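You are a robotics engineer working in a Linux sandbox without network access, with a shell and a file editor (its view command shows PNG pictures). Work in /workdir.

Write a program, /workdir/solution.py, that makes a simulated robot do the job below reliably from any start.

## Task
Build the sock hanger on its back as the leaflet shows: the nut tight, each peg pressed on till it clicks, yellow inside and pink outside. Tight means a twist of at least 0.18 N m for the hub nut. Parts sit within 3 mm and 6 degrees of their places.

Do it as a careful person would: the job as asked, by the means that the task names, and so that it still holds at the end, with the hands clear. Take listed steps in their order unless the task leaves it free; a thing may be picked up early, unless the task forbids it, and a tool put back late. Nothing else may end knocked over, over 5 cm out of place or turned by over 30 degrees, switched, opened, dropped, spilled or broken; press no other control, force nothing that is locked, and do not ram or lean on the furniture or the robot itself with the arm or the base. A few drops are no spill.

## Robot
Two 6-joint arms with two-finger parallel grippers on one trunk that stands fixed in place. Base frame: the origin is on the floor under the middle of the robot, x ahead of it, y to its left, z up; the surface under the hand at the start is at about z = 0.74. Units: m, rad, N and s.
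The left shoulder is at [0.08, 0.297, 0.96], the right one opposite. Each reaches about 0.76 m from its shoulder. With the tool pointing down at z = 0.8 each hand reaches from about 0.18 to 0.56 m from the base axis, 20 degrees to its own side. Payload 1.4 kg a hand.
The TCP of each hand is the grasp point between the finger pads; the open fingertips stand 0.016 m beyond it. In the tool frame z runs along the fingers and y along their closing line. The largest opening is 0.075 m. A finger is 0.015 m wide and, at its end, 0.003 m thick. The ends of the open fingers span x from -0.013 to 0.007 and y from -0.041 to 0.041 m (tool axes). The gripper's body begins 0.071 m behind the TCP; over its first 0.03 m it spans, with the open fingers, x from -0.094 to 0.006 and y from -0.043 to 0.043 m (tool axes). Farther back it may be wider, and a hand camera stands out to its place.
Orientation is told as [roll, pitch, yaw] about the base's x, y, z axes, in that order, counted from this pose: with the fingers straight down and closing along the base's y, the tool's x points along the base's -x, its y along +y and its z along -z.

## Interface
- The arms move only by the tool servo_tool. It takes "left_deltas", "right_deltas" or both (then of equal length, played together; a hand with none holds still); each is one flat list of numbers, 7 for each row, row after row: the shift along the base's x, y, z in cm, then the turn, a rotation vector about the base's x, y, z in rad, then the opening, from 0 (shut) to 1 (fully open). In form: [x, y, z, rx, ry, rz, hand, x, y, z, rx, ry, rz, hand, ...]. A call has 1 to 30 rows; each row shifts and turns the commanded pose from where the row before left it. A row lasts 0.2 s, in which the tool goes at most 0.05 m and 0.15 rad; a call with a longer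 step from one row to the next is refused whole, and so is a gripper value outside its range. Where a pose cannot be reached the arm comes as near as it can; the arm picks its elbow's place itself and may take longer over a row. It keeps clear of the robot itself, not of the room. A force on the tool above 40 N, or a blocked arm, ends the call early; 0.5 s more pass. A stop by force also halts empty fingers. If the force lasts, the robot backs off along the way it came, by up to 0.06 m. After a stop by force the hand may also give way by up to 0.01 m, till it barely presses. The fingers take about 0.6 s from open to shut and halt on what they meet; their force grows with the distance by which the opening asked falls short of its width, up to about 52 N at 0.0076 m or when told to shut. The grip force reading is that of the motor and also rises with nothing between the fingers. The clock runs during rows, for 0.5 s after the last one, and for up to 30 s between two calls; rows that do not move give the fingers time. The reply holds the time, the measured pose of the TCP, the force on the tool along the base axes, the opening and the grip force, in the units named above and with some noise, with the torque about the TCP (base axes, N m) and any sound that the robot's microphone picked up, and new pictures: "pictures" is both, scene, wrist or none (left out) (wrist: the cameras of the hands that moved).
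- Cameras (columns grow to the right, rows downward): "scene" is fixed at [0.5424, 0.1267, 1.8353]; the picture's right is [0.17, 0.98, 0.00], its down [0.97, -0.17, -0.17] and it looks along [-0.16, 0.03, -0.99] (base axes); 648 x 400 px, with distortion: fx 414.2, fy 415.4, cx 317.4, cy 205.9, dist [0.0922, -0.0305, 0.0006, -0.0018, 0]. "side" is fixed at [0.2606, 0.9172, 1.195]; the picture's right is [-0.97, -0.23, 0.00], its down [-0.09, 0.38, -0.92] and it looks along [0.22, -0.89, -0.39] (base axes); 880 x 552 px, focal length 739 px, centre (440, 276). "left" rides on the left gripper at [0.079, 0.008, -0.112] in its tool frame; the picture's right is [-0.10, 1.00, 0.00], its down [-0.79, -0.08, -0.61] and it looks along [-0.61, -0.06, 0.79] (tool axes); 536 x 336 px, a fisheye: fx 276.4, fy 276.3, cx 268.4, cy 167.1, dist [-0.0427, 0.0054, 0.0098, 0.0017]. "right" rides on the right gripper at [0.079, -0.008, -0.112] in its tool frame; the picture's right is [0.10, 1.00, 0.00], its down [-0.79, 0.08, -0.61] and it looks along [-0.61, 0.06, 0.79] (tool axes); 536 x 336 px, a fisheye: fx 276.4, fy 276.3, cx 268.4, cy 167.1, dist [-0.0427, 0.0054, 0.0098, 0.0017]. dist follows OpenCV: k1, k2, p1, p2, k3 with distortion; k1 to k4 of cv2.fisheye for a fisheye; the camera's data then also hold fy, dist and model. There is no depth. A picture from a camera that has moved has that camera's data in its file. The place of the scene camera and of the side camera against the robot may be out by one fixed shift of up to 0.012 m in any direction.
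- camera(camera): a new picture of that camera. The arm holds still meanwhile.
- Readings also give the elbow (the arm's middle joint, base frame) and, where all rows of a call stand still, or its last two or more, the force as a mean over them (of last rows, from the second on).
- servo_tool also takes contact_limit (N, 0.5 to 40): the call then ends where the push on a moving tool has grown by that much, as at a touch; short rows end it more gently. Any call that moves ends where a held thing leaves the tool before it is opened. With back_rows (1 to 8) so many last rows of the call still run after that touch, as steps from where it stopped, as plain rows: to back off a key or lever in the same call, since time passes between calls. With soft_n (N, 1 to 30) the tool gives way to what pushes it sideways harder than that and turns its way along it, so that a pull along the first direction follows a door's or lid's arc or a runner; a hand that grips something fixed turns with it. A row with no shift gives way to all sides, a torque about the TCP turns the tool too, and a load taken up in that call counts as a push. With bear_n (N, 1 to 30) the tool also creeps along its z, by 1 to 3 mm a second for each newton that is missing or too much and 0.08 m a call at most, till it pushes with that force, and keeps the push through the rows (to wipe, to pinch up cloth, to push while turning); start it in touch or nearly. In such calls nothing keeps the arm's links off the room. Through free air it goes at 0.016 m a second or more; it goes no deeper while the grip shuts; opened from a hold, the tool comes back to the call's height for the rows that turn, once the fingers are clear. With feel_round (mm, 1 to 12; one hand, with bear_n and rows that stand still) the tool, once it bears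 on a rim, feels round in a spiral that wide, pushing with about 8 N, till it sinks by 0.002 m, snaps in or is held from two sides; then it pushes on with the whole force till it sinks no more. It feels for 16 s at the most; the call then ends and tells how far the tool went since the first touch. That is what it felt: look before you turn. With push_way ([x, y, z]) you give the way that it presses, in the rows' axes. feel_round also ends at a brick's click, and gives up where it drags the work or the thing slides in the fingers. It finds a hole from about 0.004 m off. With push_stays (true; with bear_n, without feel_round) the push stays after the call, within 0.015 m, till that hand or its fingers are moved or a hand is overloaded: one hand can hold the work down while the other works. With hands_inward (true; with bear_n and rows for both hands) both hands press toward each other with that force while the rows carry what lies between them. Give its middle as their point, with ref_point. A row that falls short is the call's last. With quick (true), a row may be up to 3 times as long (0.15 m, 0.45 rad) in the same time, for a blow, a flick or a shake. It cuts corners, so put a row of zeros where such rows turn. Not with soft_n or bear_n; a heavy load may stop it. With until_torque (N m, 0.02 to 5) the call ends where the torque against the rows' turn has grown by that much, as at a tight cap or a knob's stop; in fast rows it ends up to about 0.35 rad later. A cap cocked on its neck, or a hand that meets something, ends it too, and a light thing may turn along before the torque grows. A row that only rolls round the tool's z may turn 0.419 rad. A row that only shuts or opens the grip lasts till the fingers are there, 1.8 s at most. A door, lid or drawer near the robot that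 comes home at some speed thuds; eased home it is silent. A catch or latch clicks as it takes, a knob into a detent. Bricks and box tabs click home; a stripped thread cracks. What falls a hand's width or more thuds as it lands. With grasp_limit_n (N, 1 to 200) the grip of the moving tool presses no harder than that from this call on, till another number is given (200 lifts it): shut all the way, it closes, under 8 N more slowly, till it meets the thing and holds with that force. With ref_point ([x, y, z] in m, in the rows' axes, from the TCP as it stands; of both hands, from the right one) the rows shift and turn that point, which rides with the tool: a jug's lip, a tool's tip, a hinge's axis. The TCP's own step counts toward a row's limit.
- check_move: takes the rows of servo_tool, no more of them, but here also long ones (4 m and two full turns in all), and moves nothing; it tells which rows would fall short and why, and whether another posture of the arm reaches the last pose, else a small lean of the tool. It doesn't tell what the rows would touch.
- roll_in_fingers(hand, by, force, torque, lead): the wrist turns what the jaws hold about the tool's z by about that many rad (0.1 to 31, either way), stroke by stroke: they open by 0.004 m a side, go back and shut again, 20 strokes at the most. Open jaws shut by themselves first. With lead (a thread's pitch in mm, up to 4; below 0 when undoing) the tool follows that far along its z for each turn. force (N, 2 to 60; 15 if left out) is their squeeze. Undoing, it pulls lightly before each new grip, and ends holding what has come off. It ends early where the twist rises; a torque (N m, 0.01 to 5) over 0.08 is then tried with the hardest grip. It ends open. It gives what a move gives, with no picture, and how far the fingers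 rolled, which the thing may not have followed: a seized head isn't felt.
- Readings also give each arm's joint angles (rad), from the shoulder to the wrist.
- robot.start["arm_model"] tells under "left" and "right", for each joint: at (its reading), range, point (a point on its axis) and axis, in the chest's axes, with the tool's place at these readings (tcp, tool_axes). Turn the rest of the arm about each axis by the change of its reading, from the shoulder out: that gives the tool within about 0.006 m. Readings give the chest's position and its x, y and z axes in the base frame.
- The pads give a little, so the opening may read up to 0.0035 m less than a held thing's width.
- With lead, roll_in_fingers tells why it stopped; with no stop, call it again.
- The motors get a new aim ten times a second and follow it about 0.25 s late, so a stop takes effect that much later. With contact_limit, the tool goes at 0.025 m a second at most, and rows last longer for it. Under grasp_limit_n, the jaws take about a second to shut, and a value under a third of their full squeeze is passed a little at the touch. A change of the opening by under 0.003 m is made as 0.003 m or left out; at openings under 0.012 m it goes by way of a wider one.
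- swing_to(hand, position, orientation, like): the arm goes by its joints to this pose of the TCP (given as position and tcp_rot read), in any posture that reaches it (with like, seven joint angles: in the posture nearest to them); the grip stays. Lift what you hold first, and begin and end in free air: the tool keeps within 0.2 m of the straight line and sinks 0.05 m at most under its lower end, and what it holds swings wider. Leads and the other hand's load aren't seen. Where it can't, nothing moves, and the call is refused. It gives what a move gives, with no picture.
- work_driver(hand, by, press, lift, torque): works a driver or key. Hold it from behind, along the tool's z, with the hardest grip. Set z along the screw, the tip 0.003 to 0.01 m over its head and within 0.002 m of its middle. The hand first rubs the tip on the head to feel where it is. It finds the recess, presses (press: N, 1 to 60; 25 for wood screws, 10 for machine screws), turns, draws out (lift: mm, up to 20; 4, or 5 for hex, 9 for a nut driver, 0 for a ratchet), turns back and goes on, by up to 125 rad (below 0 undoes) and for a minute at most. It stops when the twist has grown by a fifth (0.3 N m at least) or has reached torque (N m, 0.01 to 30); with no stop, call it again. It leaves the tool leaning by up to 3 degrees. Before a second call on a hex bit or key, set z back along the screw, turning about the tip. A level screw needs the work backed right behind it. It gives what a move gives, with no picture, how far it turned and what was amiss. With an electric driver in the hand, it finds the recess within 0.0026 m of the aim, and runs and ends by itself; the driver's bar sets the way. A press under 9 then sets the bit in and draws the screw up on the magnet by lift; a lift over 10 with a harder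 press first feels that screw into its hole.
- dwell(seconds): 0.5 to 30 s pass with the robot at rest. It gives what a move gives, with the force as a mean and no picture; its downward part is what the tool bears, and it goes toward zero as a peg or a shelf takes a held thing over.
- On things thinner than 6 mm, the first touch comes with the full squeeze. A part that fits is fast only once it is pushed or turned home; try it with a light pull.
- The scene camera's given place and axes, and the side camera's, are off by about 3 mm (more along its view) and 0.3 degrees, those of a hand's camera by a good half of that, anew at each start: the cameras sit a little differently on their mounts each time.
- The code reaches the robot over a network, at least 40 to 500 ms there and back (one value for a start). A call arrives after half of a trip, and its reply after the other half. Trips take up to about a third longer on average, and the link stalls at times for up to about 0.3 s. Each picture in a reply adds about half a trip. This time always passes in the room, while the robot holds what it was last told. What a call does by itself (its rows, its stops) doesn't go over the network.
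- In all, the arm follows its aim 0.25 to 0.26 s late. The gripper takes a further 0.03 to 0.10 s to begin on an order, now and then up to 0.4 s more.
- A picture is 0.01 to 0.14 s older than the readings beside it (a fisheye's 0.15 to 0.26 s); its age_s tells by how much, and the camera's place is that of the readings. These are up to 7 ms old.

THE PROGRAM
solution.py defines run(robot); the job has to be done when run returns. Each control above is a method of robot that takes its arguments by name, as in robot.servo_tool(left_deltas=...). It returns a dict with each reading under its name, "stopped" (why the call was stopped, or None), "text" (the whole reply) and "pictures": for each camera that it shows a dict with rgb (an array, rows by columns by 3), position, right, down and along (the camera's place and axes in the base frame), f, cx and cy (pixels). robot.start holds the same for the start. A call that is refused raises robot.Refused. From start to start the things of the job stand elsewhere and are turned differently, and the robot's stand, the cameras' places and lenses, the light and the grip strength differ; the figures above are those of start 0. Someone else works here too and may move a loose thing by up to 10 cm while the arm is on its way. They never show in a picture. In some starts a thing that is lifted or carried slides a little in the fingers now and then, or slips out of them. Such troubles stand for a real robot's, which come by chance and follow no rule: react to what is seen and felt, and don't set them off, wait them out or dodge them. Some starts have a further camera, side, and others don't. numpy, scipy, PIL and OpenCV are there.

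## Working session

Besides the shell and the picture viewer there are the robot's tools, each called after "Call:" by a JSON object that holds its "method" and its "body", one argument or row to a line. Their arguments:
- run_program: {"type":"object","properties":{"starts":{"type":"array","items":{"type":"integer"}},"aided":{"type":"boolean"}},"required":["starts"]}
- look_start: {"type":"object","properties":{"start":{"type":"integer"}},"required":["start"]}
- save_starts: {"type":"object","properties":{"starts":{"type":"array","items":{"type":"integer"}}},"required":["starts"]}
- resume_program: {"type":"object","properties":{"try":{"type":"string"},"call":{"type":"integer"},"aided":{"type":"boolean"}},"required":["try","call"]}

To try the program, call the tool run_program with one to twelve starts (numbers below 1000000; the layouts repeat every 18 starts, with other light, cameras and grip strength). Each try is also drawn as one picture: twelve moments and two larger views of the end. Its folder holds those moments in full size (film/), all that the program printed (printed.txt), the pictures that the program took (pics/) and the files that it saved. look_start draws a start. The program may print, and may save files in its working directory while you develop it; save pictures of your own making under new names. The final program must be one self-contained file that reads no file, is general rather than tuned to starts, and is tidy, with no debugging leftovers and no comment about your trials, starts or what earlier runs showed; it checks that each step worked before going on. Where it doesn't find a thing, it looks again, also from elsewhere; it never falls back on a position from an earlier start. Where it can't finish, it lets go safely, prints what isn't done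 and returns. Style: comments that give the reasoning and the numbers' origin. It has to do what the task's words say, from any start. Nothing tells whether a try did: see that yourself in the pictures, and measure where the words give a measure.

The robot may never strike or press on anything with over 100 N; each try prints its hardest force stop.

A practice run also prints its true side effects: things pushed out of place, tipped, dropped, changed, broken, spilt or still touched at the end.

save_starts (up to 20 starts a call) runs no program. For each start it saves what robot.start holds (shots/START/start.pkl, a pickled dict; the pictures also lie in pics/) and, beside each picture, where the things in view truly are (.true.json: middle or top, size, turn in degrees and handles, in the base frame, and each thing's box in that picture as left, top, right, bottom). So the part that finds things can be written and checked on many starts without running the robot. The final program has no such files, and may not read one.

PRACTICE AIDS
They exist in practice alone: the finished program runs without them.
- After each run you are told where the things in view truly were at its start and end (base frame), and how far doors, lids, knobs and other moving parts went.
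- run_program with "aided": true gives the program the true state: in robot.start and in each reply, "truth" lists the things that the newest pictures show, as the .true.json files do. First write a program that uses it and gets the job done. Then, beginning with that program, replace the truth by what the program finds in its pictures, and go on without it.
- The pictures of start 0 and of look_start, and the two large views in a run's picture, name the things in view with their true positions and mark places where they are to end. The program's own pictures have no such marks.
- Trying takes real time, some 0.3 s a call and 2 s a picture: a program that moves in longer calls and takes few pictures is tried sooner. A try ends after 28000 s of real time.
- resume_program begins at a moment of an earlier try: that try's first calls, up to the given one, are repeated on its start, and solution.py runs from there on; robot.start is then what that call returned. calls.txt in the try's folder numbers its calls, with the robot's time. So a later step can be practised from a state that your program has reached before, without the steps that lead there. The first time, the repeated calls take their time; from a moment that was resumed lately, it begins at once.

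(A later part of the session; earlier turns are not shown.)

```bash
cd /workdir; wc -l src/*; cat src/a_geometry.py src/b_models.py
```

```text
  165 src/a_geometry.py
  180 src/b_models.py
  249 src/c_vision.py
  216 src/d_state.py
  377 src/e_world.py
  156 src/f_plan.py
  183 src/g_skills.py
  227 src/h_job.py
 1753 total
"""Builds the sock hanger: hub, four arms, hook, clamp disc, nut, four yellow and four pink pegs.

The arms read their own pose some degrees wrong, so nothing is done blind. Solid models of the
parts are fitted to the edges in the hand cameras' pictures, and one Kalman filter holds the
parts' poses together with each arm's errors. A planner with the arms' kinematics and a height
map of the table picks hand, grip and path. Each step is looked at before the next one begins.

Lengths are in m and angles in rad; only the parts' models are written in mm.
"""
from collections import defaultdict

import cv2
import numpy as np
from scipy.linalg import block_diag
from scipy.optimize import linear_sum_assignment
from scipy.spatial import cKDTree
from scipy.spatial.transform import Rotation

MM = 1e-3
DEG = np.pi / 180
X, Y, Z = np.eye(3)
DOWN = np.diag([-1., 1., -1.])  # the tool's axes where it reads roll = pitch = yaw = 0


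# ---------------------------------------------------------------------------------- geometry
# A pose is a 4 x 4 matrix; most helpers also take stacks of them. A twist is a small motion
# (shift, rotation vector) of a body, told at a given point.

def unit(v):
    return v / (np.linalg.norm(v, axis=-1, keepdims=True) + 1e-12)


def ramp(x, zero, one):
    return np.clip((x - zero) / (one - zero), 0, 1)


def wrap(angle):
    return (angle + np.pi) % (2 * np.pi) - np.pi


def rot(vector):
    vector = np.asarray(vector, float)
    matrices = Rotation.from_rotvec(vector.reshape(-1, 3)).as_matrix()
    return matrices.reshape(*vector.shape[:-1], 3, 3)


def rotvec(R):
    return Rotation.from_matrix(R.reshape(-1, 3, 3)).as_rotvec().reshape(R.shape[:-1])


def pose(p=(0, 0, 0), R=np.eye(3)):
    p = np.asarray(p, float)
    T = np.zeros(np.broadcast_shapes(p.shape[:-1], R.shape[:-2]) + (4, 4))
    T[..., :3, :3], T[..., :3, 3], T[..., 3, 3] = R, p, 1
    return T


def turn(axis, angle):
    return pose(R=rot(np.multiply.outer(angle, axis)))


def inverse(T):
    R = np.swapaxes(T[..., :3, :3], -1, -2)
    return pose(-(R @ T[..., :3, 3:])[..., 0], R)


def carry(T, points):
    """One point, or a row of points, taken along by each pose."""
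    if np.ndim(points) == 1:
        return T[..., :3, :3] @ points + T[..., :3, 3]
    return points @ np.swapaxes(T[..., :3, :3], -1, -2) + T[..., None, :3, 3]


def raised(T, height):
    return pose(np.multiply.outer(height, Z)) @ T


def heading(T):
    return np.arctan2(T[..., 1, 0], T[..., 0, 0])


def twisted(T, twist, at):
    R = rot(twist[3:])
    return pose(at + twist[:3] - R @ at, R) @ T


def twist_between(A, B, at):
    """The twist, told at a point of A, that takes A to B."""
    move = B @ inverse(A)
    return np.r_[carry(move, at) - at, rotvec(move[:3, :3])]


def lever(told_at, wanted_at):
    """The matrix that tells a twist at another point."""
    L = np.eye(6)
    L[:3, 3:] = np.cross(wanted_at - told_at, np.eye(3))
    return L


def twist_axes(R):
    """The matrix that takes a twist from the axes R to those that R is told in."""
    return np.kron(np.eye(2), R)


def spread(shift, angle):
    """Covariance of a twist, from standard deviations in mm and degrees (one or three of each)."""
    return np.diag(np.r_[np.ones(3) * shift * MM, np.ones(3) * angle * DEG] ** 2)


class Linkage:
    """One arm's joints: a slewing base, three parallel pitch joints, a side swing and a roll."""
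    USED = [0, 1, 3, 4, 5, 6]  # the third of the seven readings is a joint that this arm lacks
    LEAST_BEND = 0.3           # a straighter elbow can hardly move the tool in or out

    def __init__(self, model, chest):
        self.at, self.range, axes, points = (
            np.array(model[key])[self.USED] for key in ('at', 'range', 'axis', 'point'))
        self.axes, self.points = unit(axes), points + chest
        self.base = self.points[0]
        self.tool = pose(np.add(model['tcp'], chest), rot(rotvec(np.array(model['tool_axes']).T)))
        # The pitch joints work in an upright plane, in which a point is: outward + 1j * up.
        self.out = np.cross(self.axes[1], Z)
        wrist = self.points[5] + self.axes[5] * ((self.points[4] - self.points[5]) @ self.axes[5])
        self.wrist = carry(inverse(self.tool), wrist)
        chain = np.vstack([self.points[1:4], wrist]) - self.base
        chain = chain @ self.out + 1j * chain[:, 2]
        self.shoulder, self.links = chain[0], np.diff(chain)
        # The two arms are mirror images, so some joints count the other way round.
        self.sense = np.sign([self.axes[0] @ Z, 1, 1, 1, self.axes[4] @ self.out,
                              self.axes[5] @ self.tool[:3, 2]])

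    def forward(self, q, with_axes=False):
        T, axes, points = np.eye(4), [], []
        for i, (axis, point) in enumerate(zip(self.axes, self.points)):
            axes.append(T[..., :3, :3] @ axis)
            points.append(carry(T, point))
            T = T @ pose(point) @ turn(axis, q[..., i] - self.at[i]) @ pose(-point)
        return (T @ self.tool, axes, points) if with_axes else T @ self.tool

    def solve(self, T, offsets):
        """Joint readings for the poses, or the nearest within range, and the room left in rad."""
        wrist = carry(T, self.wrist) - self.base
        out = unit(wrist * [1, 1, 0])
        up, up0 = -T[..., :3, 2], -self.tool[:3, 2]
        pitch = np.angle(((up * out).sum(-1) + 1j * up[..., 2]) / (up0 @ self.out + 1j * up0[2]))
        swing = np.arcsin(up0 @ self.axes[1]) - np.arcsin((up * np.cross(Z, out)).sum(-1))
        span = (wrist * out).sum(-1) + 1j * wrist[..., 2] - self.shoulder
        span = span - self.links[2] * np.exp(1j * pitch)
        a, b = np.abs(self.links[:2])
        cosine = (np.abs(span) ** 2 - a * a - b * b) / (2 * a * b)
        straightest = np.cos(self.LEAST_BEND + offsets[2])
        bend = np.arccos(np.clip(cosine, -1, straightest))
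        upper = np.angle(span * (a + b * np.exp(1j * bend)) / self.links[0])
        fore = upper - bend - np.angle(self.links[1] / self.links[0])
        # The roll shows in where the side swing's axis points in the tool's frame.
        axis = (self.axes[4] @ self.out + 1j * self.axes[4][2]) * np.exp(1j * pitch)
        axis = np.einsum('...i,...ij', axis.real[..., None] * out + axis.imag[..., None] * Z,
                         T[..., :3, :2]) @ [1, 1j]
        roll = np.angle((self.axes[4] @ self.tool[:3, :2] @ [1, 1j]) / axis)
        slew = np.angle((out @ [1, 1j, 0]) / (self.out @ [1, 1j, 0]))
        change = np.stack([slew, -upper, upper - fore, fore - pitch, swing, roll], -1)
        q = wrap(self.at + self.sense * change - offsets)
        room = np.minimum(q - self.range[:, 0], self.range[:, 1] - q).min(-1)
        room = np.minimum(room, 2 * (straightest - cosine))
        return np.clip(q, self.range[:, 0] + 0.01, self.range[:, 1] - 0.01), room


# ------------------------------------------------------------------------------------ models

class Solid:
    """Convex pieces (each a pair of outlines, in mm), with points along their outer edges."""

    def __init__(self, pieces, holes=(), spacing=1.5):
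        self.pieces = [np.vstack(piece) * MM for piece in pieces]
        self.holes = [(np.array([x, 0, z]) * MM, radius * MM, facing * Z)
                      for x, z, radius, facing in holes]
        self.corners = np.vstack(self.pieces)
        self.middle = (self.corners.min(0) + self.corners.max(0)) / 2
        squares = (self.corners - self.middle) ** 2
        self.radius = np.sqrt(squares.sum(1).max())
        self.levers = np.sqrt((squares.sum(1)[:, None] - squares).max(0))  # about its three axes
        normals, offsets, edges = [], [], []
        for piece in self.pieces:
            low, high = np.split(piece, 2)
            low1, high1 = np.roll(low, -1, 0), np.roll(high, -1, 0)
            n = unit(1e6 * np.vstack([np.cross(high1 - low, high - low1),
                                      np.cross(low, low1).sum(0), np.cross(high, high1).sum(0)]))
            on = np.vstack([(low + low1 + high + high1) / 4, low.mean(0), high.mean(0)])
            n *= np.sign(((on - piece.mean(0)) * n).sum(1))[:, None]
            normals.append(n)
            offsets.append((n * on).sum(1))
            for i in range(len(low)):
                edges += [(low[i], low1[i], n[i], n[-2]), (high[i], high1[i], n[i], n[-1]),
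                          (low[i], high[i], n[i], n[(i - 1) % len(low)])]
        self.first = np.cumsum([0] + [len(n) for n in normals[:-1]])
        self.normals, self.offsets = np.vstack(normals), np.concatenate(offsets)
        self._sample_edges(*map(np.array, zip(*edges)), spacing * MM)

    def _sample_edges(self, a, b, n1, n2, spacing):
        counts = np.maximum(1, np.round(np.linalg.norm(b - a, axis=1) / spacing)).astype(int)
        k = np.repeat(np.arange(len(a)), counts)
        share = np.concatenate([(np.arange(n) + 0.5) / n for n in counts])
        points, along, n1, n2 = a[k] + (b - a)[k] * share[:, None], unit(b - a)[k], n1[k], n2[k]
        # Where pieces join, an edge is buried, or is a crease between one face and the other piece.
        e, across = 0.2 * MM, unit(n1 - n2)
        covered1 = self.holds(points + e * (across + 0.2 * n1))
        covered2 = self.holds(points + e * (0.2 * n2 - across))
        covered = self.holds(points + e * (n1 + n2))
        crease = covered & (covered1 != covered2)
        n1 = np.where((crease & covered1)[:, None], -n1, n1)
        n2 = np.where((crease & covered2)[:, None], -n2, n2)
        keep = crease | ~(covered1 | covered2 | covered)
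        rows = [np.stack([points, along, n1, n2], 1)[keep]]
        convex = [~crease[keep]]
        for centre, radius, facing in self.holes:
            out, normal = ring(1, 0, 14), np.tile(facing, (14, 1))
            rows.append(np.stack([centre + radius * out, np.cross(normal, out), normal,
                                  normal - 0.01 * out], 1))
            convex.append(np.zeros(14, bool))
        self.points, self.along, self.n1, self.n2 = np.swapaxes(np.vstack(rows), 0, 1)
        self.convex = np.concatenate(convex)
        self.sharp = ((self.n1 * self.n2).sum(1) < 0.6) | ~self.convex

    def holds(self, points):
        beyond = points @ self.normals.T - self.offsets
        return (np.maximum.reduceat(beyond, self.first, 1) < 0).any(1)

    def blocks(self, starts, end):
        """Whether the lines from each start to the end pass through the solid."""
        a = (starts @ self.normals.T - self.offsets).astype(np.float32)
        b = (end @ self.normals.T - self.offsets).astype(np.float32)
        cut = a / (a - b + 1e-12)
        enters = np.maximum.reduceat(np.where(a > 0, np.where(b > 0, 2, cut), 0), self.first, 1)
        leaves = np.minimum.reduceat(np.where(b > 0, cut, 1), self.first, 1)
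        return (enters < leaves).any(1)

    def skin(self, spacing):
        """Points all over the surface, about that many mm apart."""
        points = []
        for piece in self.pieces:
            low, high = np.split(piece, 2)
            rings = [np.tile(low.mean(0), (len(low), 1)), low, high,
                     np.tile(high.mean(0), (len(low), 1))]
            for a, b in zip(rings, rings[1:]):
                for outline in np.linspace(a, b, int(np.abs(b - a).max() / spacing / MM * 2) + 2):
                    sides = np.roll(outline, -1, 0) - outline
                    shares = np.linspace(0, 1, int(np.abs(sides).max() / spacing / MM * 2) + 2)
                    points.append((outline + shares[:, None, None] * sides).reshape(-1, 3))
        points = np.vstack(points)
        points = points[np.argsort(-np.linalg.norm(points - self.middle, axis=1))]
        return points[np.unique(np.round(points / spacing / MM), axis=0, return_index=True)[1]]


def ring(radius, z, n, x=0):
    angles = np.arange(n) * 2 * np.pi / n
    return np.c_[x + radius * np.cos(angles), radius * np.sin(angles), np.full(n, z)]


def cylinder(radius, z0, z1, n, x=0):
    return ring(radius, z0, n, x), ring(radius, z1, n, x)


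def oblong(x0, x1, y0, y1, z):
    return np.array([(x0, y0, z), (x1, y0, z), (x1, y1, z), (x0, y1, z)], float)


def block(x0, x1, half_width, z0, z1):
    return tuple(oblong(x0, x1, -half_width, half_width, z) for z in (z0, z1))


def swung(piece, degrees):
    return tuple(carry(turn(Z, degrees * DEG), outline) for outline in piece)


# The parts' sizes were measured in close pictures from the hand cameras. Each model stands on
# z = 0, the way up that the part is built in, with the hole or stud that locates it at x = 0.
PIN_CIRCLE = 27.0            # radius of the hub's five pins
ARM_SLOTS = (45, 135, 225, 315)  # degrees from the hook's slot
STUDS = dict(yellow=68.2, pink=124.3)  # along an arm, from its hole
BAR_TOP = 16.1
HEAD_TOP = 16.6


def hub_model():
    pieces = [cylinder(43.5, 0, 3.8, 48), cylinder(8, 3.8, 15.3, 24), cylinder(3, 15.3, 38.5, 12)]
    pieces += [swung(cylinder(3, 3.8, 15.2, 12, PIN_CIRCLE), a) for a in (0, *ARM_SLOTS)]
    slots = (0, *ARM_SLOTS, 360)
    for a, b in zip(slots, slots[1:]):  # the rim is straight blocks between the slots
        joints = np.linspace(a + 10.4, b - 10.4, 3 + (b - a) // 90)
        half = (joints[1] - joints[0]) / 2
        pieces += [swung(block(37.6, 42.5, 41 * np.tan(half * DEG), 3.8, 15.6), angle)
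                   for angle in joints[:-1] + half]
    return Solid(pieces)


def bar_model(length, extras):
    """An arm or the hook: a bar whose head, with the hole, is cut back to lie over the hub."""
    pieces = [block(-6.8, 19, 6.35, 5.4, HEAD_TOP), block(19, length, 6.35, 0, BAR_TOP)]
    return Solid(pieces + extras, [(0, HEAD_TOP, 3.3, 1), (0, 5.4, 3.3, -1)])


def hook_model():
    tube = ring(5.5, 0, 12)
    cuts = [np.c_[66.2 + (24.9 + tube[:, 0]) * np.cos(a), (24.9 + tube[:, 0]) * np.sin(a),
                  5.6 + tube[:, 1]] for a in np.linspace(-181, 79, 12) * DEG]
    return bar_model(43.6, list(zip(cuts, cuts[1:])))


def peg_model():
    def slab(*outline):
        return tuple(np.insert(np.array(outline), 1, y, 1) for y in (-5.4, 5.4))

    leg = slab((3.5, 12), (9.3, 12), (7.3, 36), (0.7, 36))
    jaws = slab((7.3, 36), (5.2, 62), (0.6, 67), (-0.6, 67), (-5.2, 62), (-7.3, 36))
    return Solid([cylinder(5.9, 0, 9.4, 16), block(-9.3, 9.3, 5.4, 9.4, 12),
                  leg, swung(leg, 180), jaws])


def finger_pieces(side, opening, margin=0):
    """One finger: (z, back edge's x, thickness) from tip to root; its front edge is at x = 7."""
    cuts = [(16, -7, 3), (-10, -27, 7), (-45, -58, 22), (-66, -94, 23)]
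    cuts = [oblong(x - margin, 7 + margin, opening / 2 - margin, opening / 2 + thick + margin, z)
            * [1, side, 1] for z, x, thick in cuts]
    return list(zip(cuts, cuts[1:]))


SOLIDS = dict(
    hub=hub_model(),
    arm=bar_model(135.2, [cylinder(2.4, BAR_TOP, 24, 12, x) for x in STUDS.values()]),
    hook=hook_model(),
    disc=Solid([cylinder(36, 0, 3, 48), cylinder(14.7, 3, 13, 32)],
               [(0, 13, 3.2, 1), (0, 0, 3.2, -1)]),
    nut=Solid([cylinder(8, 0, 2, 24), cylinder(12.8, 2, 14, 32)],
              [(0, 14, 3.2, 1), (0, 0, 3.2, -1)]),
    peg=peg_model(),
    mat=Solid([block(-137, 137, 407, -0.1, 0)], spacing=6))

MAT_TOP = 0.747    # what the parts stand on; the filter ties both arms' heights to it
TABLE_TOP = 0.740
MAT_HALF = np.array([0.140, 0.410])  # the mat's board; its cloth is 3 mm smaller all round
CLOTH = 2 * MM     # the cloth's pile hides this much of whatever stands on it

CELL = 2 * MM  # of the maps of the table
GRID = np.stack(np.meshgrid(np.arange(0, 0.95, CELL), np.arange(-0.75, 0.75, CELL), TABLE_TOP,
                            indexing='ij'), -1)[:, :, 0]
```

```bash
cd /workdir; cat src/d_state.py src/e_world.py
```

```text
# ---------------------------------------------------------------------- what is known, and how well

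class Filter:
    """One Kalman filter over the errors of all poses. Each owner keeps its own best guess."""

    def __init__(self):
        self.P, self.owners = np.zeros((0, 0)), []

    def enrol(self, owner, covariance):
        self.P = block_diag(self.P, covariance)
        self.owners.append(owner)
        return slice(len(self.P) - len(covariance), len(self.P))

    def covariance(self, G):
        return G @ self.P @ G.T

    def correct(self, G, information, pull):
        """Takes in a measurement of G times the errors, given in information form."""
        PG = self.P @ G.T
        gain = PG @ np.linalg.inv(np.eye(len(G)) + information @ G @ PG)
        self.P = self.P - gain @ information @ PG.T
        self.P = (self.P + self.P.T) / 2
        step = gain @ pull
        for owner in self.owners:
            owner.absorb(step[owner.slot])

    def replace(self, slot, G, noise=0):
        """The errors in that slot become G times the present errors, plus fresh noise."""
        A = np.eye(len(self.P))
        A[slot] = G
        self.P = A @ self.P @ A.T
        self.P[slot, slot] += noise


class Part:
    """A part, with its pose T in the frame of its carrier: a hand, another part or the room."""

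    def __init__(self, state, kind, colour):
        self.state, self.kind, self.colour, self.solid = state, kind, colour, SOLIDS[kind]
        self.sort, self.T, self.carrier = (kind, colour), None, None
        self.clearest = 0  # how good the best view of it was, since it last moved
        self.spoilt = defaultdict(float)  # for each hand, extra costs of grips that have failed
        self.slot = state.enrol(self, np.zeros((6, 6)))

    def __str__(self):
        return f'{self.colour} {self.kind}'

    def frame(self):
        return self.carrier.where() if self.carrier else np.eye(4)

    def where(self):
        return self.frame() @ self.T

    def middle(self):
        return carry(self.where(), self.solid.middle)

    def jacobian(self, at):
        """How the part's twist at a point follows from the filter's errors."""
        G = self.carrier.jacobian(at) if self.carrier else np.zeros((6, len(self.state.P)))
        G[:, self.slot] += lever(self.middle(), at) @ twist_axes(self.frame()[:3, :3])
        return G

    def absorb(self, step):
        if self.T is not None:
            self.T = twisted(self.T, step, carry(self.T, self.solid.middle))

    def put(self, T, covariance, carrier=None):
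        """Starts afresh from this pose."""
        self.T, self.carrier = T, carrier
        self.state.replace(self.slot, 0, covariance)

    def give_to(self, carrier):
        """From now on the part moves with this carrier."""
        T, at = self.where(), self.middle()
        G = self.jacobian(at) - (carrier.jacobian(at) if carrier else 0)
        self.carrier = carrier
        self.T = inverse(self.frame()) @ T
        self.state.replace(self.slot, twist_axes(self.frame()[:3, :3].T) @ G)

    def loosen(self, covariance, about=None):
        """The part may have moved on its carrier; the covariance is in the carrier's axes."""
        L = np.eye(6) if about is None else lever(about, carry(self.T, self.solid.middle))
        self.state.P[self.slot, self.slot] += L @ covariance @ L.T

    def tie(self, T, covariance, about):
        """Takes in that the part must lie about so on its carrier."""
        G = np.zeros((6, len(self.state.P)))
        G[:, self.slot] = lever(carry(self.T, self.solid.middle), about)
        information = np.linalg.inv(covariance)
        self.state.correct(G, information, information @ twist_between(self.T, T, about))


class Mishap(Exception):
    """A step went otherwise than planned; whoever catches it looks afresh and tries again."""


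class Hand:
    """An arm: its readings, their errors as far as they are known, and its moves."""
    # The errors, in this order: the joints' zeros, the arm's stand, what these two leave
    # unexplained in the present posture, and the camera's seat on the gripper.
    JOINTS, STAND, LOCAL, SEAT = (slice(k, k + 6) for k in range(0, 24, 6))
    LOCAL_ERROR = spread(0.8, 0.2)
    FULL_OPENING = 0.075
    CAMERA = np.array([0.079, 0, -0.112])  # its place in the tool's frame

    def __init__(self, robot, name, state):
        self.robot, self.name, self.state = robot, name, state
        self.side = 1 if name == 'left' else -1
        self.linkage = Linkage(robot.start['arm_model'][name], robot.start['chest position'])
        self.errors = np.zeros(24)
        self.slot = state.enrol(self, block_diag(
            np.eye(6) * (2 * DEG) ** 2, spread(12, 0.5), self.LOCAL_ERROR, spread(1.8, 0.2)))
        self.q, self.opening = None, self.FULL_OPENING
        self.read(robot.start)
        # It waits at the side, out of the other arm's way and the scene camera's view. Its home,
        # high over the near edge of the table, is a way round anything on the table.
        self.parked = pose([0.26, 0.58 * self.side, 1.0], rot(0.95 * self.side * Z) @ DOWN)
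        self.home = self.solve(pose([0.3, 0.28 * self.side, 1.0], DOWN))[0]

    def read(self, reply):
        q = np.array(reply[self.name + '_joint angles'])[Linkage.USED]
        if self.q is not None:  # the local error is forgotten over about half a radian
            kept = np.exp(-np.linalg.norm(q - self.q) / 0.5)
            local = np.arange(len(self.state.P))[self.slot][self.LOCAL]
            slot = slice(local[0], local[-1] + 1)
            self.errors[self.LOCAL] *= kept
            self.state.replace(slot, kept * np.eye(len(self.state.P))[slot],
                               (1 - kept ** 2) * self.LOCAL_ERROR)
        R = Rotation.from_euler('xyz', reply[self.name + '_tcp_rot']).as_matrix() @ DOWN
        self.q, self.reading = q, pose(reply[self.name + '_position'], R)
        self.width = reply[self.name + '_width']
        self.force = np.array(reply.get(self.name + '_mean force',
                                        reply[self.name + '_wrist_force']))
        self._update()

    def absorb(self, step):
        self.errors += step
        self._update()

    def _update(self):
        self.stand = twisted(np.eye(4), self.errors[self.STAND], self.linkage.base)
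        T, self.axes, self.points = self.linkage.forward(self.q + self.errors[self.JOINTS], True)
        T = self.stand @ T @ inverse(self.linkage.forward(self.q)) @ self.reading
        self.T = twisted(T, self.errors[self.LOCAL], T[:3, 3])

    def where(self):
        return self.T

    def camera(self, view):
        seat = twisted(np.eye(4), self.errors[self.SEAT], np.zeros(3))
        return self.T @ inverse(self.reading) @ view.given @ seat

    def jacobian(self, at, view=None):
        """How the twist of the tool, or of the view's camera, follows from the filter's errors."""
        G = np.zeros((6, len(self.state.P)))
        own = G[:, self.slot]
        own[:, self.JOINTS] = np.c_[np.cross(self.axes, at - np.array(self.points)), self.axes].T
        own[:, self.STAND] = lever(self.linkage.base, at)
        own[:, self.LOCAL] = lever(self.T[:3, 3], at)
        if view:
            own[:, self.SEAT] = lever(view.T[:3, 3], at) @ twist_axes(view.T[:3, :3])
        return G

    def solve(self, T):
        """The joint readings that truly put the tool at these poses, and the room they leave."""
        return self.linkage.solve(inverse(self.stand) @ T, self.errors[self.JOINTS])

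    def tool_at(self, q):
        return self.stand @ self.linkage.forward(q + self.errors[self.JOINTS])

    def reading_for(self, T):
        T = twisted(T, -self.errors[self.LOCAL], T[:3, 3])
        q = self.solve(T)[0]
        return T @ inverse(self.tool_at(q)) @ self.linkage.forward(q)

    def play(self, steps, rest=0, **options):
        """Sends rows of (shift, turn) and then that many still ones."""
        steps = np.vstack([np.reshape(steps, (-1, 6)), np.zeros((rest, 6))])
        rows = np.c_[steps[:, :3] * 100, steps[:, 3:],
                     np.full(len(steps), self.opening / self.FULL_OPENING)]
        for chunk in np.array_split(rows, -(-len(rows) // 30)):
            reply = self.robot.servo_tool(**{self.name + '_deltas': chunk.ravel().tolist()},
                                          **options)
            self.read(reply)
            if reply['stopped']:
                break
        return reply

    def steps_to(self, T, pace):
        """Equal rows for the straight way to a true pose, at most that many m in each."""
        twist = twist_between(self.reading, self.reading_for(T), self.reading[:3, 3])
        rows = int(max(np.linalg.norm(twist[:3]) / pace, np.linalg.norm(twist[3:]) / 0.1)) + 1
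        return np.tile(twist / rows, (rows, 1))

    def steps_round(self, point, angle):
        """Rows that swing the tool about the true upright through a point."""
        start = self.tool_at(self.q)
        point = carry(start @ inverse(self.T), point)
        turns = turn(Z, np.linspace(0, angle, int(abs(angle) / 0.135) + 2))
        T = self.linkage.forward(self.solve(pose(point) @ turns @ pose(-point) @ start)[0])
        return np.array([twist_between(a, b, a[:3, 3]) for a, b in zip(T, T[1:])])

    def steps_along(self, *paths):
        """Rows along closely sampled paths of the joints, within the limits for one row."""
        steps, last = [], self.linkage.forward(self.q)
        for path in paths:
            for k, T in enumerate(self.linkage.forward(path)):
                twist = twist_between(last, T, last[:3, 3])
                share = max(np.linalg.norm(twist[:3]) / 0.03, np.linalg.norm(twist[3:]) / 0.11)
                if share > (1 if k < len(path) - 1 else 0.1):
                    rows = int(share / 1.3) + 1
                    steps += [twist / rows] * rows
                    last = T
        return np.array(steps)


# ------------------------------------------------------------------- finding and following parts

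KIT = {('hub', 'teal'): 1, ('arm', 'white'): 4, ('hook', 'teal'): 1, ('disc', 'white'): 1,
       ('nut', 'red'): 1, ('peg', 'yellow'): 4, ('peg', 'pink'): 4}

# The ways in which a part can lie, the right way up first, each with the headings that look
# different. A peg tapers by 5 degrees, which is how it lies on a narrow side.
ALL_ROUND = np.arange(0, 360, 10) * DEG
UPRIGHT, OVER = np.eye(4), turn(X, np.pi)
RESTS = dict(
    hub=[(UPRIGHT, ALL_ROUND)],
    arm=[(turn(X, a * DEG), ALL_ROUND) for a in (0, 90, -90)],
    hook=[(UPRIGHT, ALL_ROUND), (OVER, ALL_ROUND)],
    disc=[(UPRIGHT, [0]), (OVER, [0])],
    nut=[(UPRIGHT, [0]), (OVER, [0]), (turn(X, 90 * DEG), ALL_ROUND[::2])],
    peg=[(UPRIGHT, ALL_ROUND[:18:2]), (turn(Y, 95 * DEG), ALL_ROUND),
         (turn(Y, 90 * DEG) @ turn(Z, 90 * DEG), ALL_ROUND)])

# What the gripper hides from its own camera, with a margin for the camera's seat.
FINGERS = {side: Solid(finger_pieces(side, 0, 1.5), spacing=50) for side in (1, -1)}
PALM = Solid([block(-94, 10, 66, -100, -60)], spacing=50)


def top_points(kind, count=40):
    """Some points on a part that show from above even in the finished hanger."""
    skin = SOLIDS[kind].skin(3)
    radius = np.linalg.norm(skin[:, :2], axis=1)
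    hidden = SOLIDS[kind].holds(skin + 1.5 * MM * Z) | ~SOLIDS[kind].holds(skin - MM * Z)
    skin = skin[~hidden & (radius > dict(hub=38, arm=20, hook=20, disc=15).get(kind, -1) * MM)]
    return skin[np.random.default_rng(0).permutation(len(skin))[:count]]


TOPS = {kind: top_points(kind, 4 if kind in ('peg', 'nut') else 40) for kind, _ in KIT}


def tilt(T):
    return np.arccos(np.clip(T[..., 2, 2], -1, 1))


def distance_to(mask):
    return cv2.distanceTransform(np.uint8(~mask), cv2.DIST_L2, 5)


def difference(solid, A, B):
    """How far the solid's shape at one pose stands off that at the other."""
    a, b = carry(A, solid.corners), carry(B, solid.points)
    return np.linalg.norm(a[:, None] - b, axis=2).min(1).max()


class World:
    """The mat, the parts and the hands, kept up to date from the pictures."""
    MAT_ERROR = spread(2, 0.4)  # the cloth's edge is soft
    FARTHEST = 0.42             # from farther away a 6 mm hole is less than 4 pixels wide

    def __init__(self, robot):
        self.robot, self.state = robot, Filter()
        self.hands = [Hand(robot, name, self.state) for name in ('left', 'right')]
        self.mat = Part(self.state, 'mat', 'blue')
        # One spare of each sort, so that a false sighting doesn't keep a real part from being
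        # entered. The hub can't be mistaken.
        self.parts = [Part(self.state, *sort) for sort, count in KIT.items()
                      for _ in range(count + (sort[0] != 'hub'))]
        self.hub, self.last_seen = self.parts[0], {}
        self.bare = np.zeros(GRID.shape[:2], bool)  # where a picture has shown table or mat

    def known(self):
        return [part for part in self.parts if part.T is not None]

    def hanger(self):
        """The hub and all that is on it."""
        return [part for part in self.known()
                if part is self.hub or isinstance(part.carrier, Part)]

    def jolt(self, shift, angle):
        """The hanger may have slid and turned on the mat, and its arms swung in their slots."""
        self.hub.loosen(spread([shift, shift, 0], [0, 0, angle]))
        for part in self.hanger():
            if part.kind in ('arm', 'hook'):
                part.loosen(spread(0, [0, 0, min(angle, 2.5)]), part.T[:3, 3])

    def missing(self):
        """The sorts of which too few are known."""
        known = [part.sort for part in self.known()]
        return [sort for sort, count in KIT.items() if known.count(sort) < count]

    def forget(self, part):
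        """It isn't where it was thought to be."""
        self.last_seen[part.sort] = part.middle()
        part.T = part.carrier = None

    def off_mat(self, points):
        """How far the points lie outside the mat's edge; below zero on it."""
        return (np.abs(carry(inverse(self.mat.T), points)[..., :2]) - MAT_HALF).max(-1)

    def ground(self, points):
        return np.where(self.off_mat(points) < 0, MAT_TOP, TABLE_TOP)

    def set_down(self, solid, T):
        """The pose moved up or down till it stands on the mat or the table."""
        corners = carry(T, solid.corners)
        return raised(T, (self.ground(corners) - corners[..., 2]).max(-1))

    def may_lean(self, part, T):
        """Whether it reaches onto the mat with its middle too far out to be sure to lie flat."""
        return (self.off_mat(carry(T, part.solid.corners)).min() < 4 * MM
                and self.off_mat(carry(T, part.solid.middle)) > -8 * MM)

    def doubt(self, part, T, shift, angle):
        """Covariance of a part at rest."""
        if self.may_lean(part, T):
            lean = min(12, 0.35 / part.solid.radius)  # the 7 mm step tips small parts most
            return spread([shift, shift, 3], [lean, lean, angle])
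        if part.kind == 'peg' and tilt(T) < 0.5:  # on its holder pin it may stand a bit high
            return spread([shift, shift, 0.3], [0.7, 0.7, 2 * angle])
        return spread([shift, shift, 0.2], [0.3, 0.3, angle])

    def lay(self, part, shift, angle):
        """Enters a loose part as having come to rest about where it is."""
        T = part.T
        if not self.may_lean(part, T):
            rest = max((rest for rest, _ in RESTS[part.kind]), key=lambda rest: T[2, :3] @ rest[2, :3])
            level = rot(rotvec((T @ inverse(rest))[:3, :3]) * Z)
            T = pose(part.middle(), level) @ rest @ pose(-part.solid.middle)
        part.put(self.set_down(part.solid, T), self.doubt(part, T, shift, angle))

    def find_mat(self, view):
        """Takes the largest blue patch for the mat."""
        _, labels, stats, _ = cv2.connectedComponentsWithStats(
            np.uint8(view.colours['blue'] > 0.5))
        if len(stats) < 2:
            return False
        pixels = np.argwhere(labels == 1 + stats[1:, cv2.CC_STAT_AREA].argmax())[:, ::-1]
        centre, size, angle = cv2.minAreaRect(np.float32(view.at_height(pixels, MAT_TOP)[:, :2]))
        missing = np.abs(2 * MAT_HALF - np.sort(size)) / 2 / MM  # part of it may be out of view
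        if missing.max() > 100:
            return False
        angle = wrap(2 * (angle + 90 * (size[0] > size[1])) * DEG) / 2
        self.mat.put(pose([*centre, MAT_TOP]) @ turn(Z, angle),
                     spread([*(missing + 4), 0], [0, 0, 0.5]))
        return True

    def note_bare_ground(self, view):
        pixels = view.project(GRID)
        bare = view.shows(pixels) & (look_up(view.colours['ground'], pixels) > 0.7)
        # The leaflet's drawings have specks of the same colours.
        self.bare |= cv2.morphologyEx(np.uint8(bare), cv2.MORPH_OPEN, np.ones((9, 9))) > 0

    def on_table(self):
        """The cells with some bare ground near them."""
        return cv2.blur(np.float32(self.bare), (31, 31)) > 0.6

    def see(self, view, hand):
        """Takes in a picture from a hand's camera. Returns each known part's fit to it."""
        view.T = hand.camera(view)
        self._align(view, hand)
        self._regain(view, hand)
        fits = self._follow(view, hand)
        self._discover(view, hand, fits)
        self.note_bare_ground(view)
        return fits

    @staticmethod
    def _gripper(hand):
        return [(solid, hand.T @ pose([0, side * hand.width / 2, 0]))
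                for side, solid in FINGERS.items()] + [(PALM, hand.T)]

    def blockers(self, view, hand, T, part):
        """The solids that may hide some of a part at that pose."""
        found = self._gripper(hand)
        sight = carry(T, part.solid.middle) - view.T[:3, 3]
        for other in self.known():
            aside = np.linalg.norm(np.cross(other.middle() - view.T[:3, 3], unit(sight)))
            if other is not part and aside < other.solid.radius + part.solid.radius:
                found.append((other.solid, other.where()))
        return found

    def _relative(self, view, hand, part):
        at = part.middle()
        return part.jacobian(at) - hand.jacobian(at, view)

    def _model_error(self, view, part):
        """No single picture is believed more closely than to half a pixel."""
        if part is self.mat:
            return self.MAT_ERROR
        blur, axes = 0.5 * view.distance(part.middle()) / view.f[0], twist_axes(part.where()[:3, :3])
        return axes @ np.diag(np.r_[blur, blur, blur, blur / part.solid.levers] ** 2) @ axes.T

    def _fit(self, view, hand, part):
        T, covariance = part.where(), self.state.covariance(self._relative(view, hand, part))
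        return Fit(view, part.solid, part.colour, T, covariance + self._model_error(view, part),
                   self.blockers(view, hand, T, part))

    def _learn(self, view, hand, part, fit):
        error = self._model_error(view, part) * max(1, 0.7 / max(fit.support, 0.1)) ** 4
        # Neighbouring edge points err alike, so only about every sixth tells something new.
        soften = np.linalg.inv(6 * np.eye(6) + fit.information @ error)
        self.state.correct(self._relative(view, hand, part),
                           soften @ fit.information, soften @ fit.pull)
        view.T = hand.camera(view)

    def _align(self, view, hand):
        """First sets the camera right on the mat's outline, which can't be mistaken."""
        before = self.state.P
        for _ in range(2):  # the second time from close by, where the model is linear
            self.state.P = before
            fit = self._fit(view, hand, self.mat)
            if fit.support > 0.3:
                self._learn(view, hand, self.mat, fit)

    def _regain(self, view, hand):
        """Finds the hanger by its colours if it has slid or turned too far for the edge fits."""
        parts, hub = self.hanger(), self.hub
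        if len(parts) < 2 or view.distance(hub.middle()) > self.FARTHEST:
            return
        points = [carry(inverse(hub.T) @ part.where(), TOPS[part.kind]) for part in parts]
        hidden = np.zeros(view.size[::-1], np.uint8)
        for solid, T in self._gripper(hand) + [(part.solid, part.where()) for part in self.known()
                                               if part.carrier is hand]:
            view.silhouette(solid, T, hidden)
        shown = view.shows(view.pixels) & (hidden == 0)
        maps = {colour: cv2.GaussianBlur(shown * (view.colours[colour] - view.colours['ground']),
                                         (0, 0), 2) for colour in {part.colour for part in parts}}

        def scores(T):
            return sum(look_up(maps[part.colour], view.project(carry(T, own))).sum(-1)
                       for part, own in zip(parts, points))

        count = sum(look_up(np.float32(shown), view.project(carry(hub.T, own))).sum() for own in points)
        if count < 40 or scores(hub.T) > 0.6 * count:
            return
        best = hub.T
        for trials in scattered(5, 800, 3) * np.reshape([25, 25, 10, 4, 1.5], (5, 1, 1)):  # mm and degrees
            T = best @ pose(trials * [MM, MM, 0]) @ turn(Z, trials[:, 2] * DEG)
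            best = T[scores(T).argmax()]
        if scores(best) > max(scores(hub.T) + 0.2 * count, 0.5 * count):
            hub.put(best, self.doubt(hub, best, 0, 0))
            self.jolt(2.5, 2.5)

    def _follow(self, view, hand):
        """Fits the known parts, the best seen first."""
        fits = {}

        def merit(part):
            shown = view.shows(view.project(carry(part.where(), TOPS[part.kind]))).mean()
            return shown ** 3 * min(part.solid.radius, 0.04) / view.distance(part.middle()) ** 2

        for part in sorted(self.known(), key=merit, reverse=True):
            distance = view.distance(part.middle())
            if distance > self.FARTHEST:
                continue
            fit = self._fit(view, hand, part)
            if part.carrier is hand:
                fit = self._allow_for_slide(view, hand, part, fit)
            loose = part.carrier is None and not any(other.carrier is part for other in self.parts)
            if loose and fit.seen > 0.7:
                # Look-alike poses are weighed anew when the view is better or the fit is poor.
                if fit.seen / distance > 1.1 * part.clearest or not fit.good:
                    fit = self._review(view, hand, part, fit)
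            fits[part] = fit
            if fit.good:
                self._learn(view, hand, part, fit)
            elif fit.seen > 0.6 and fit.support < 0.25 and loose:
                self.forget(part)
        return fits

    def _allow_for_slide(self, view, hand, part, fit):
        """Takes a held part to have slid between the pads if that fits the picture better."""
        before = self.state.P.copy()
        part.loosen(spread([4, 0.1, 4], [0.2, 6, 0.2]), np.zeros(3))
        slid = self._fit(view, hand, part)
        if slid.score > max(fit.score, 0) * 1.1 + 6:
            return slid
        self.state.P = before
        return fit

    def _review(self, view, hand, part, fit):
        blob = (view.silhouette(part.solid, fit.T) > 0) & (view.colours[part.colour] > 0.5)
        found = blob.sum() > 30 and self._identify(
            view, hand, [part], blob, self._explained(view, hand, part))
        if found and found[1].score > fit.score + 3:
            if difference(part.solid, found[1].T, fit.T) > 2.5 * MM:
                return self._adopt(view, hand, *found)
        if fit.good:
            part.clearest = fit.seen / view.distance(part.middle())
        return fit

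    def _explained(self, view, hand, but=None):
        """The pixels that show the gripper, a known part or nothing."""
        mask = np.zeros(view.size[::-1], np.uint8)
        for solid, T in self._gripper(hand):
            view.silhouette(solid, T, mask)
        for part in self.known():
            if part is not but:
                view.silhouette(part.solid, part.where(), mask)
        return (distance_to(mask > 0) < 2.5) | ~view.shows(view.pixels)

    def _discover(self, view, hand, fits):
        """Looks for the parts that are not known, blob by blob, the largest first."""
        spots = view.at_height(view.pixels, MAT_TOP)
        distance = view.distance(spots)
        near = (distance < self.FARTHEST) & (view.T[2, 3] - MAT_TOP > 0.5 * distance)
        scale = distance / view.f[0]
        while len(self.known()) < len(self.parts):
            missing = {part.sort: part for part in self.parts[::-1] if part.T is None}.values()
            hidden = self._explained(view, hand)
            # No part is wider than 9 cm; what covers more is the leaflet, the basket or the floor.
            bulky = distance_to((view.colours['ground'] > 0.5) | hidden) * scale > 0.055
            usable = near & ~hidden & (distance_to(bulky) * scale > 0.055)
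            blobs = [(colour, blob) for colour in sorted({part.colour for part in missing})
                     for blob in view.blobs(colour, usable) if (scale[blob] ** 2).sum() > 120e-6]
            for colour, blob in sorted(blobs, key=lambda entry: -entry[1].sum()):
                parts = [part for part in missing if part.colour == colour]
                found = self._identify(view, hand, parts, blob, hidden)
                if found:
                    fits[found[0]] = self._adopt(view, hand, *found)
                    self._learn(view, hand, found[0], fits[found[0]])
                    break
                near &= ~blob
            else:
                return

    def _shapes(self, part, spot):
        """The ways in which the part may lie there, about its middle."""
        shapes = [turn(Z, headings) @ rest for rest, headings in RESTS[part.kind]]
        if part.kind == 'nut' and abs(self.off_mat(spot)) < 0.02:  # it may lean on the mat's edge
            inside = carry(inverse(self.mat.T), spot)[:2]
            k = np.argmax(np.abs(inside) - MAT_HALF)
            edge = np.cross(Z, self.mat.T[:3, k] * np.sign(inside[k]))
            shapes.append(turn(edge, np.array([20, 40]) * DEG))
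        return np.vstack(shapes) @ pose(-part.solid.middle)

    def _guesses(self, view, part, blob, hidden):
        """Poses of a part on a blob of its colour, each with how well the outlines agree."""
        solid, centre = part.solid, np.argwhere(blob).mean(0)[::-1]
        spot = view.at_height(centre, MAT_TOP + 8 * MM)
        reach = int(1.3 * solid.radius / view.distance(spot) * view.f[0]) + 6
        x, y, w, h = cv2.boundingRect(np.uint8(blob))
        evidence = np.pad((2 * view.colours[part.colour] - 1) * ~hidden, reach)
        evidence = evidence[y:y + h + 2 * reach, x:x + w + 2 * reach]
        for shape in self._shapes(part, spot):
            z = carry(self.set_down(solid, pose(spot) @ shape), solid.middle)[2]
            inside = view.silhouette(solid, pose(view.at_height(centre, z)) @ shape,
                                     np.zeros((2 * reach + 1,) * 2, np.uint8), centre - reach)
            around = cv2.dilate(inside, np.ones((9, 9))) - cv2.dilate(inside, np.ones((3, 3)))
            template = np.float32(inside / inside.sum() - around / max(1, around.sum())) / 2
            _, best, _, shift = cv2.minMaxLoc(cv2.matchTemplate(evidence, template, cv2.TM_CCORR))
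            T = pose(view.at_height(np.add(shift, (x, y)), z)) @ shape
            yield best, part, self.set_down(solid, T)

    def _identify(self, view, hand, parts, blob, hidden):
        """Which of these parts the blob is, and how it lies: (part, fit) or None."""
        guesses = [guess for part in parts for guess in self._guesses(view, part, blob, hidden)]
        least = max(0.4, max(guess[0] for guess in guesses) - 0.12)
        found = []
        for score, part, T in guesses:
            if score > least:
                doubt = self.doubt(part, T, 3, 5) + spread(1, 0.4)
                if part.kind == 'arm':  # the template says little about where it is lengthwise
                    doubt[:3, :3] += np.outer(T[:3, 0], T[:3, 0]) * 0.012 ** 2
                fit = Fit(view, part.solid, part.colour, T, doubt, self.blockers(view, hand, T, part))
                if fit.support > 0.47 and fit.seen > 0.7:
                    # A part has mat or table round it; the basket's rim and the leaflet don't.
                    around = fit.edges.across(np.array([6.]), fit.edges.outline)
                    ground, unseen = (look_up(np.float32(image), around) > 0.4
                                      for image in (view.colours['ground'], hidden))
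                    taken = hidden[view.silhouette(part.solid, fit.T) > 0].mean()
                    if ground.mean() > 0.55 and (ground | unseen).mean() > 0.72 and taken < 0.4:
                        found.append((part, fit))
        return max(found, key=lambda entry: entry[1].score, default=None)

    def _adopt(self, view, hand, part, fit):
        part.T = fit.T
        self.lay(part, 4, 5)
        part.clearest = fit.seen / view.distance(part.middle())
        return self._fit(view, hand, part)
```

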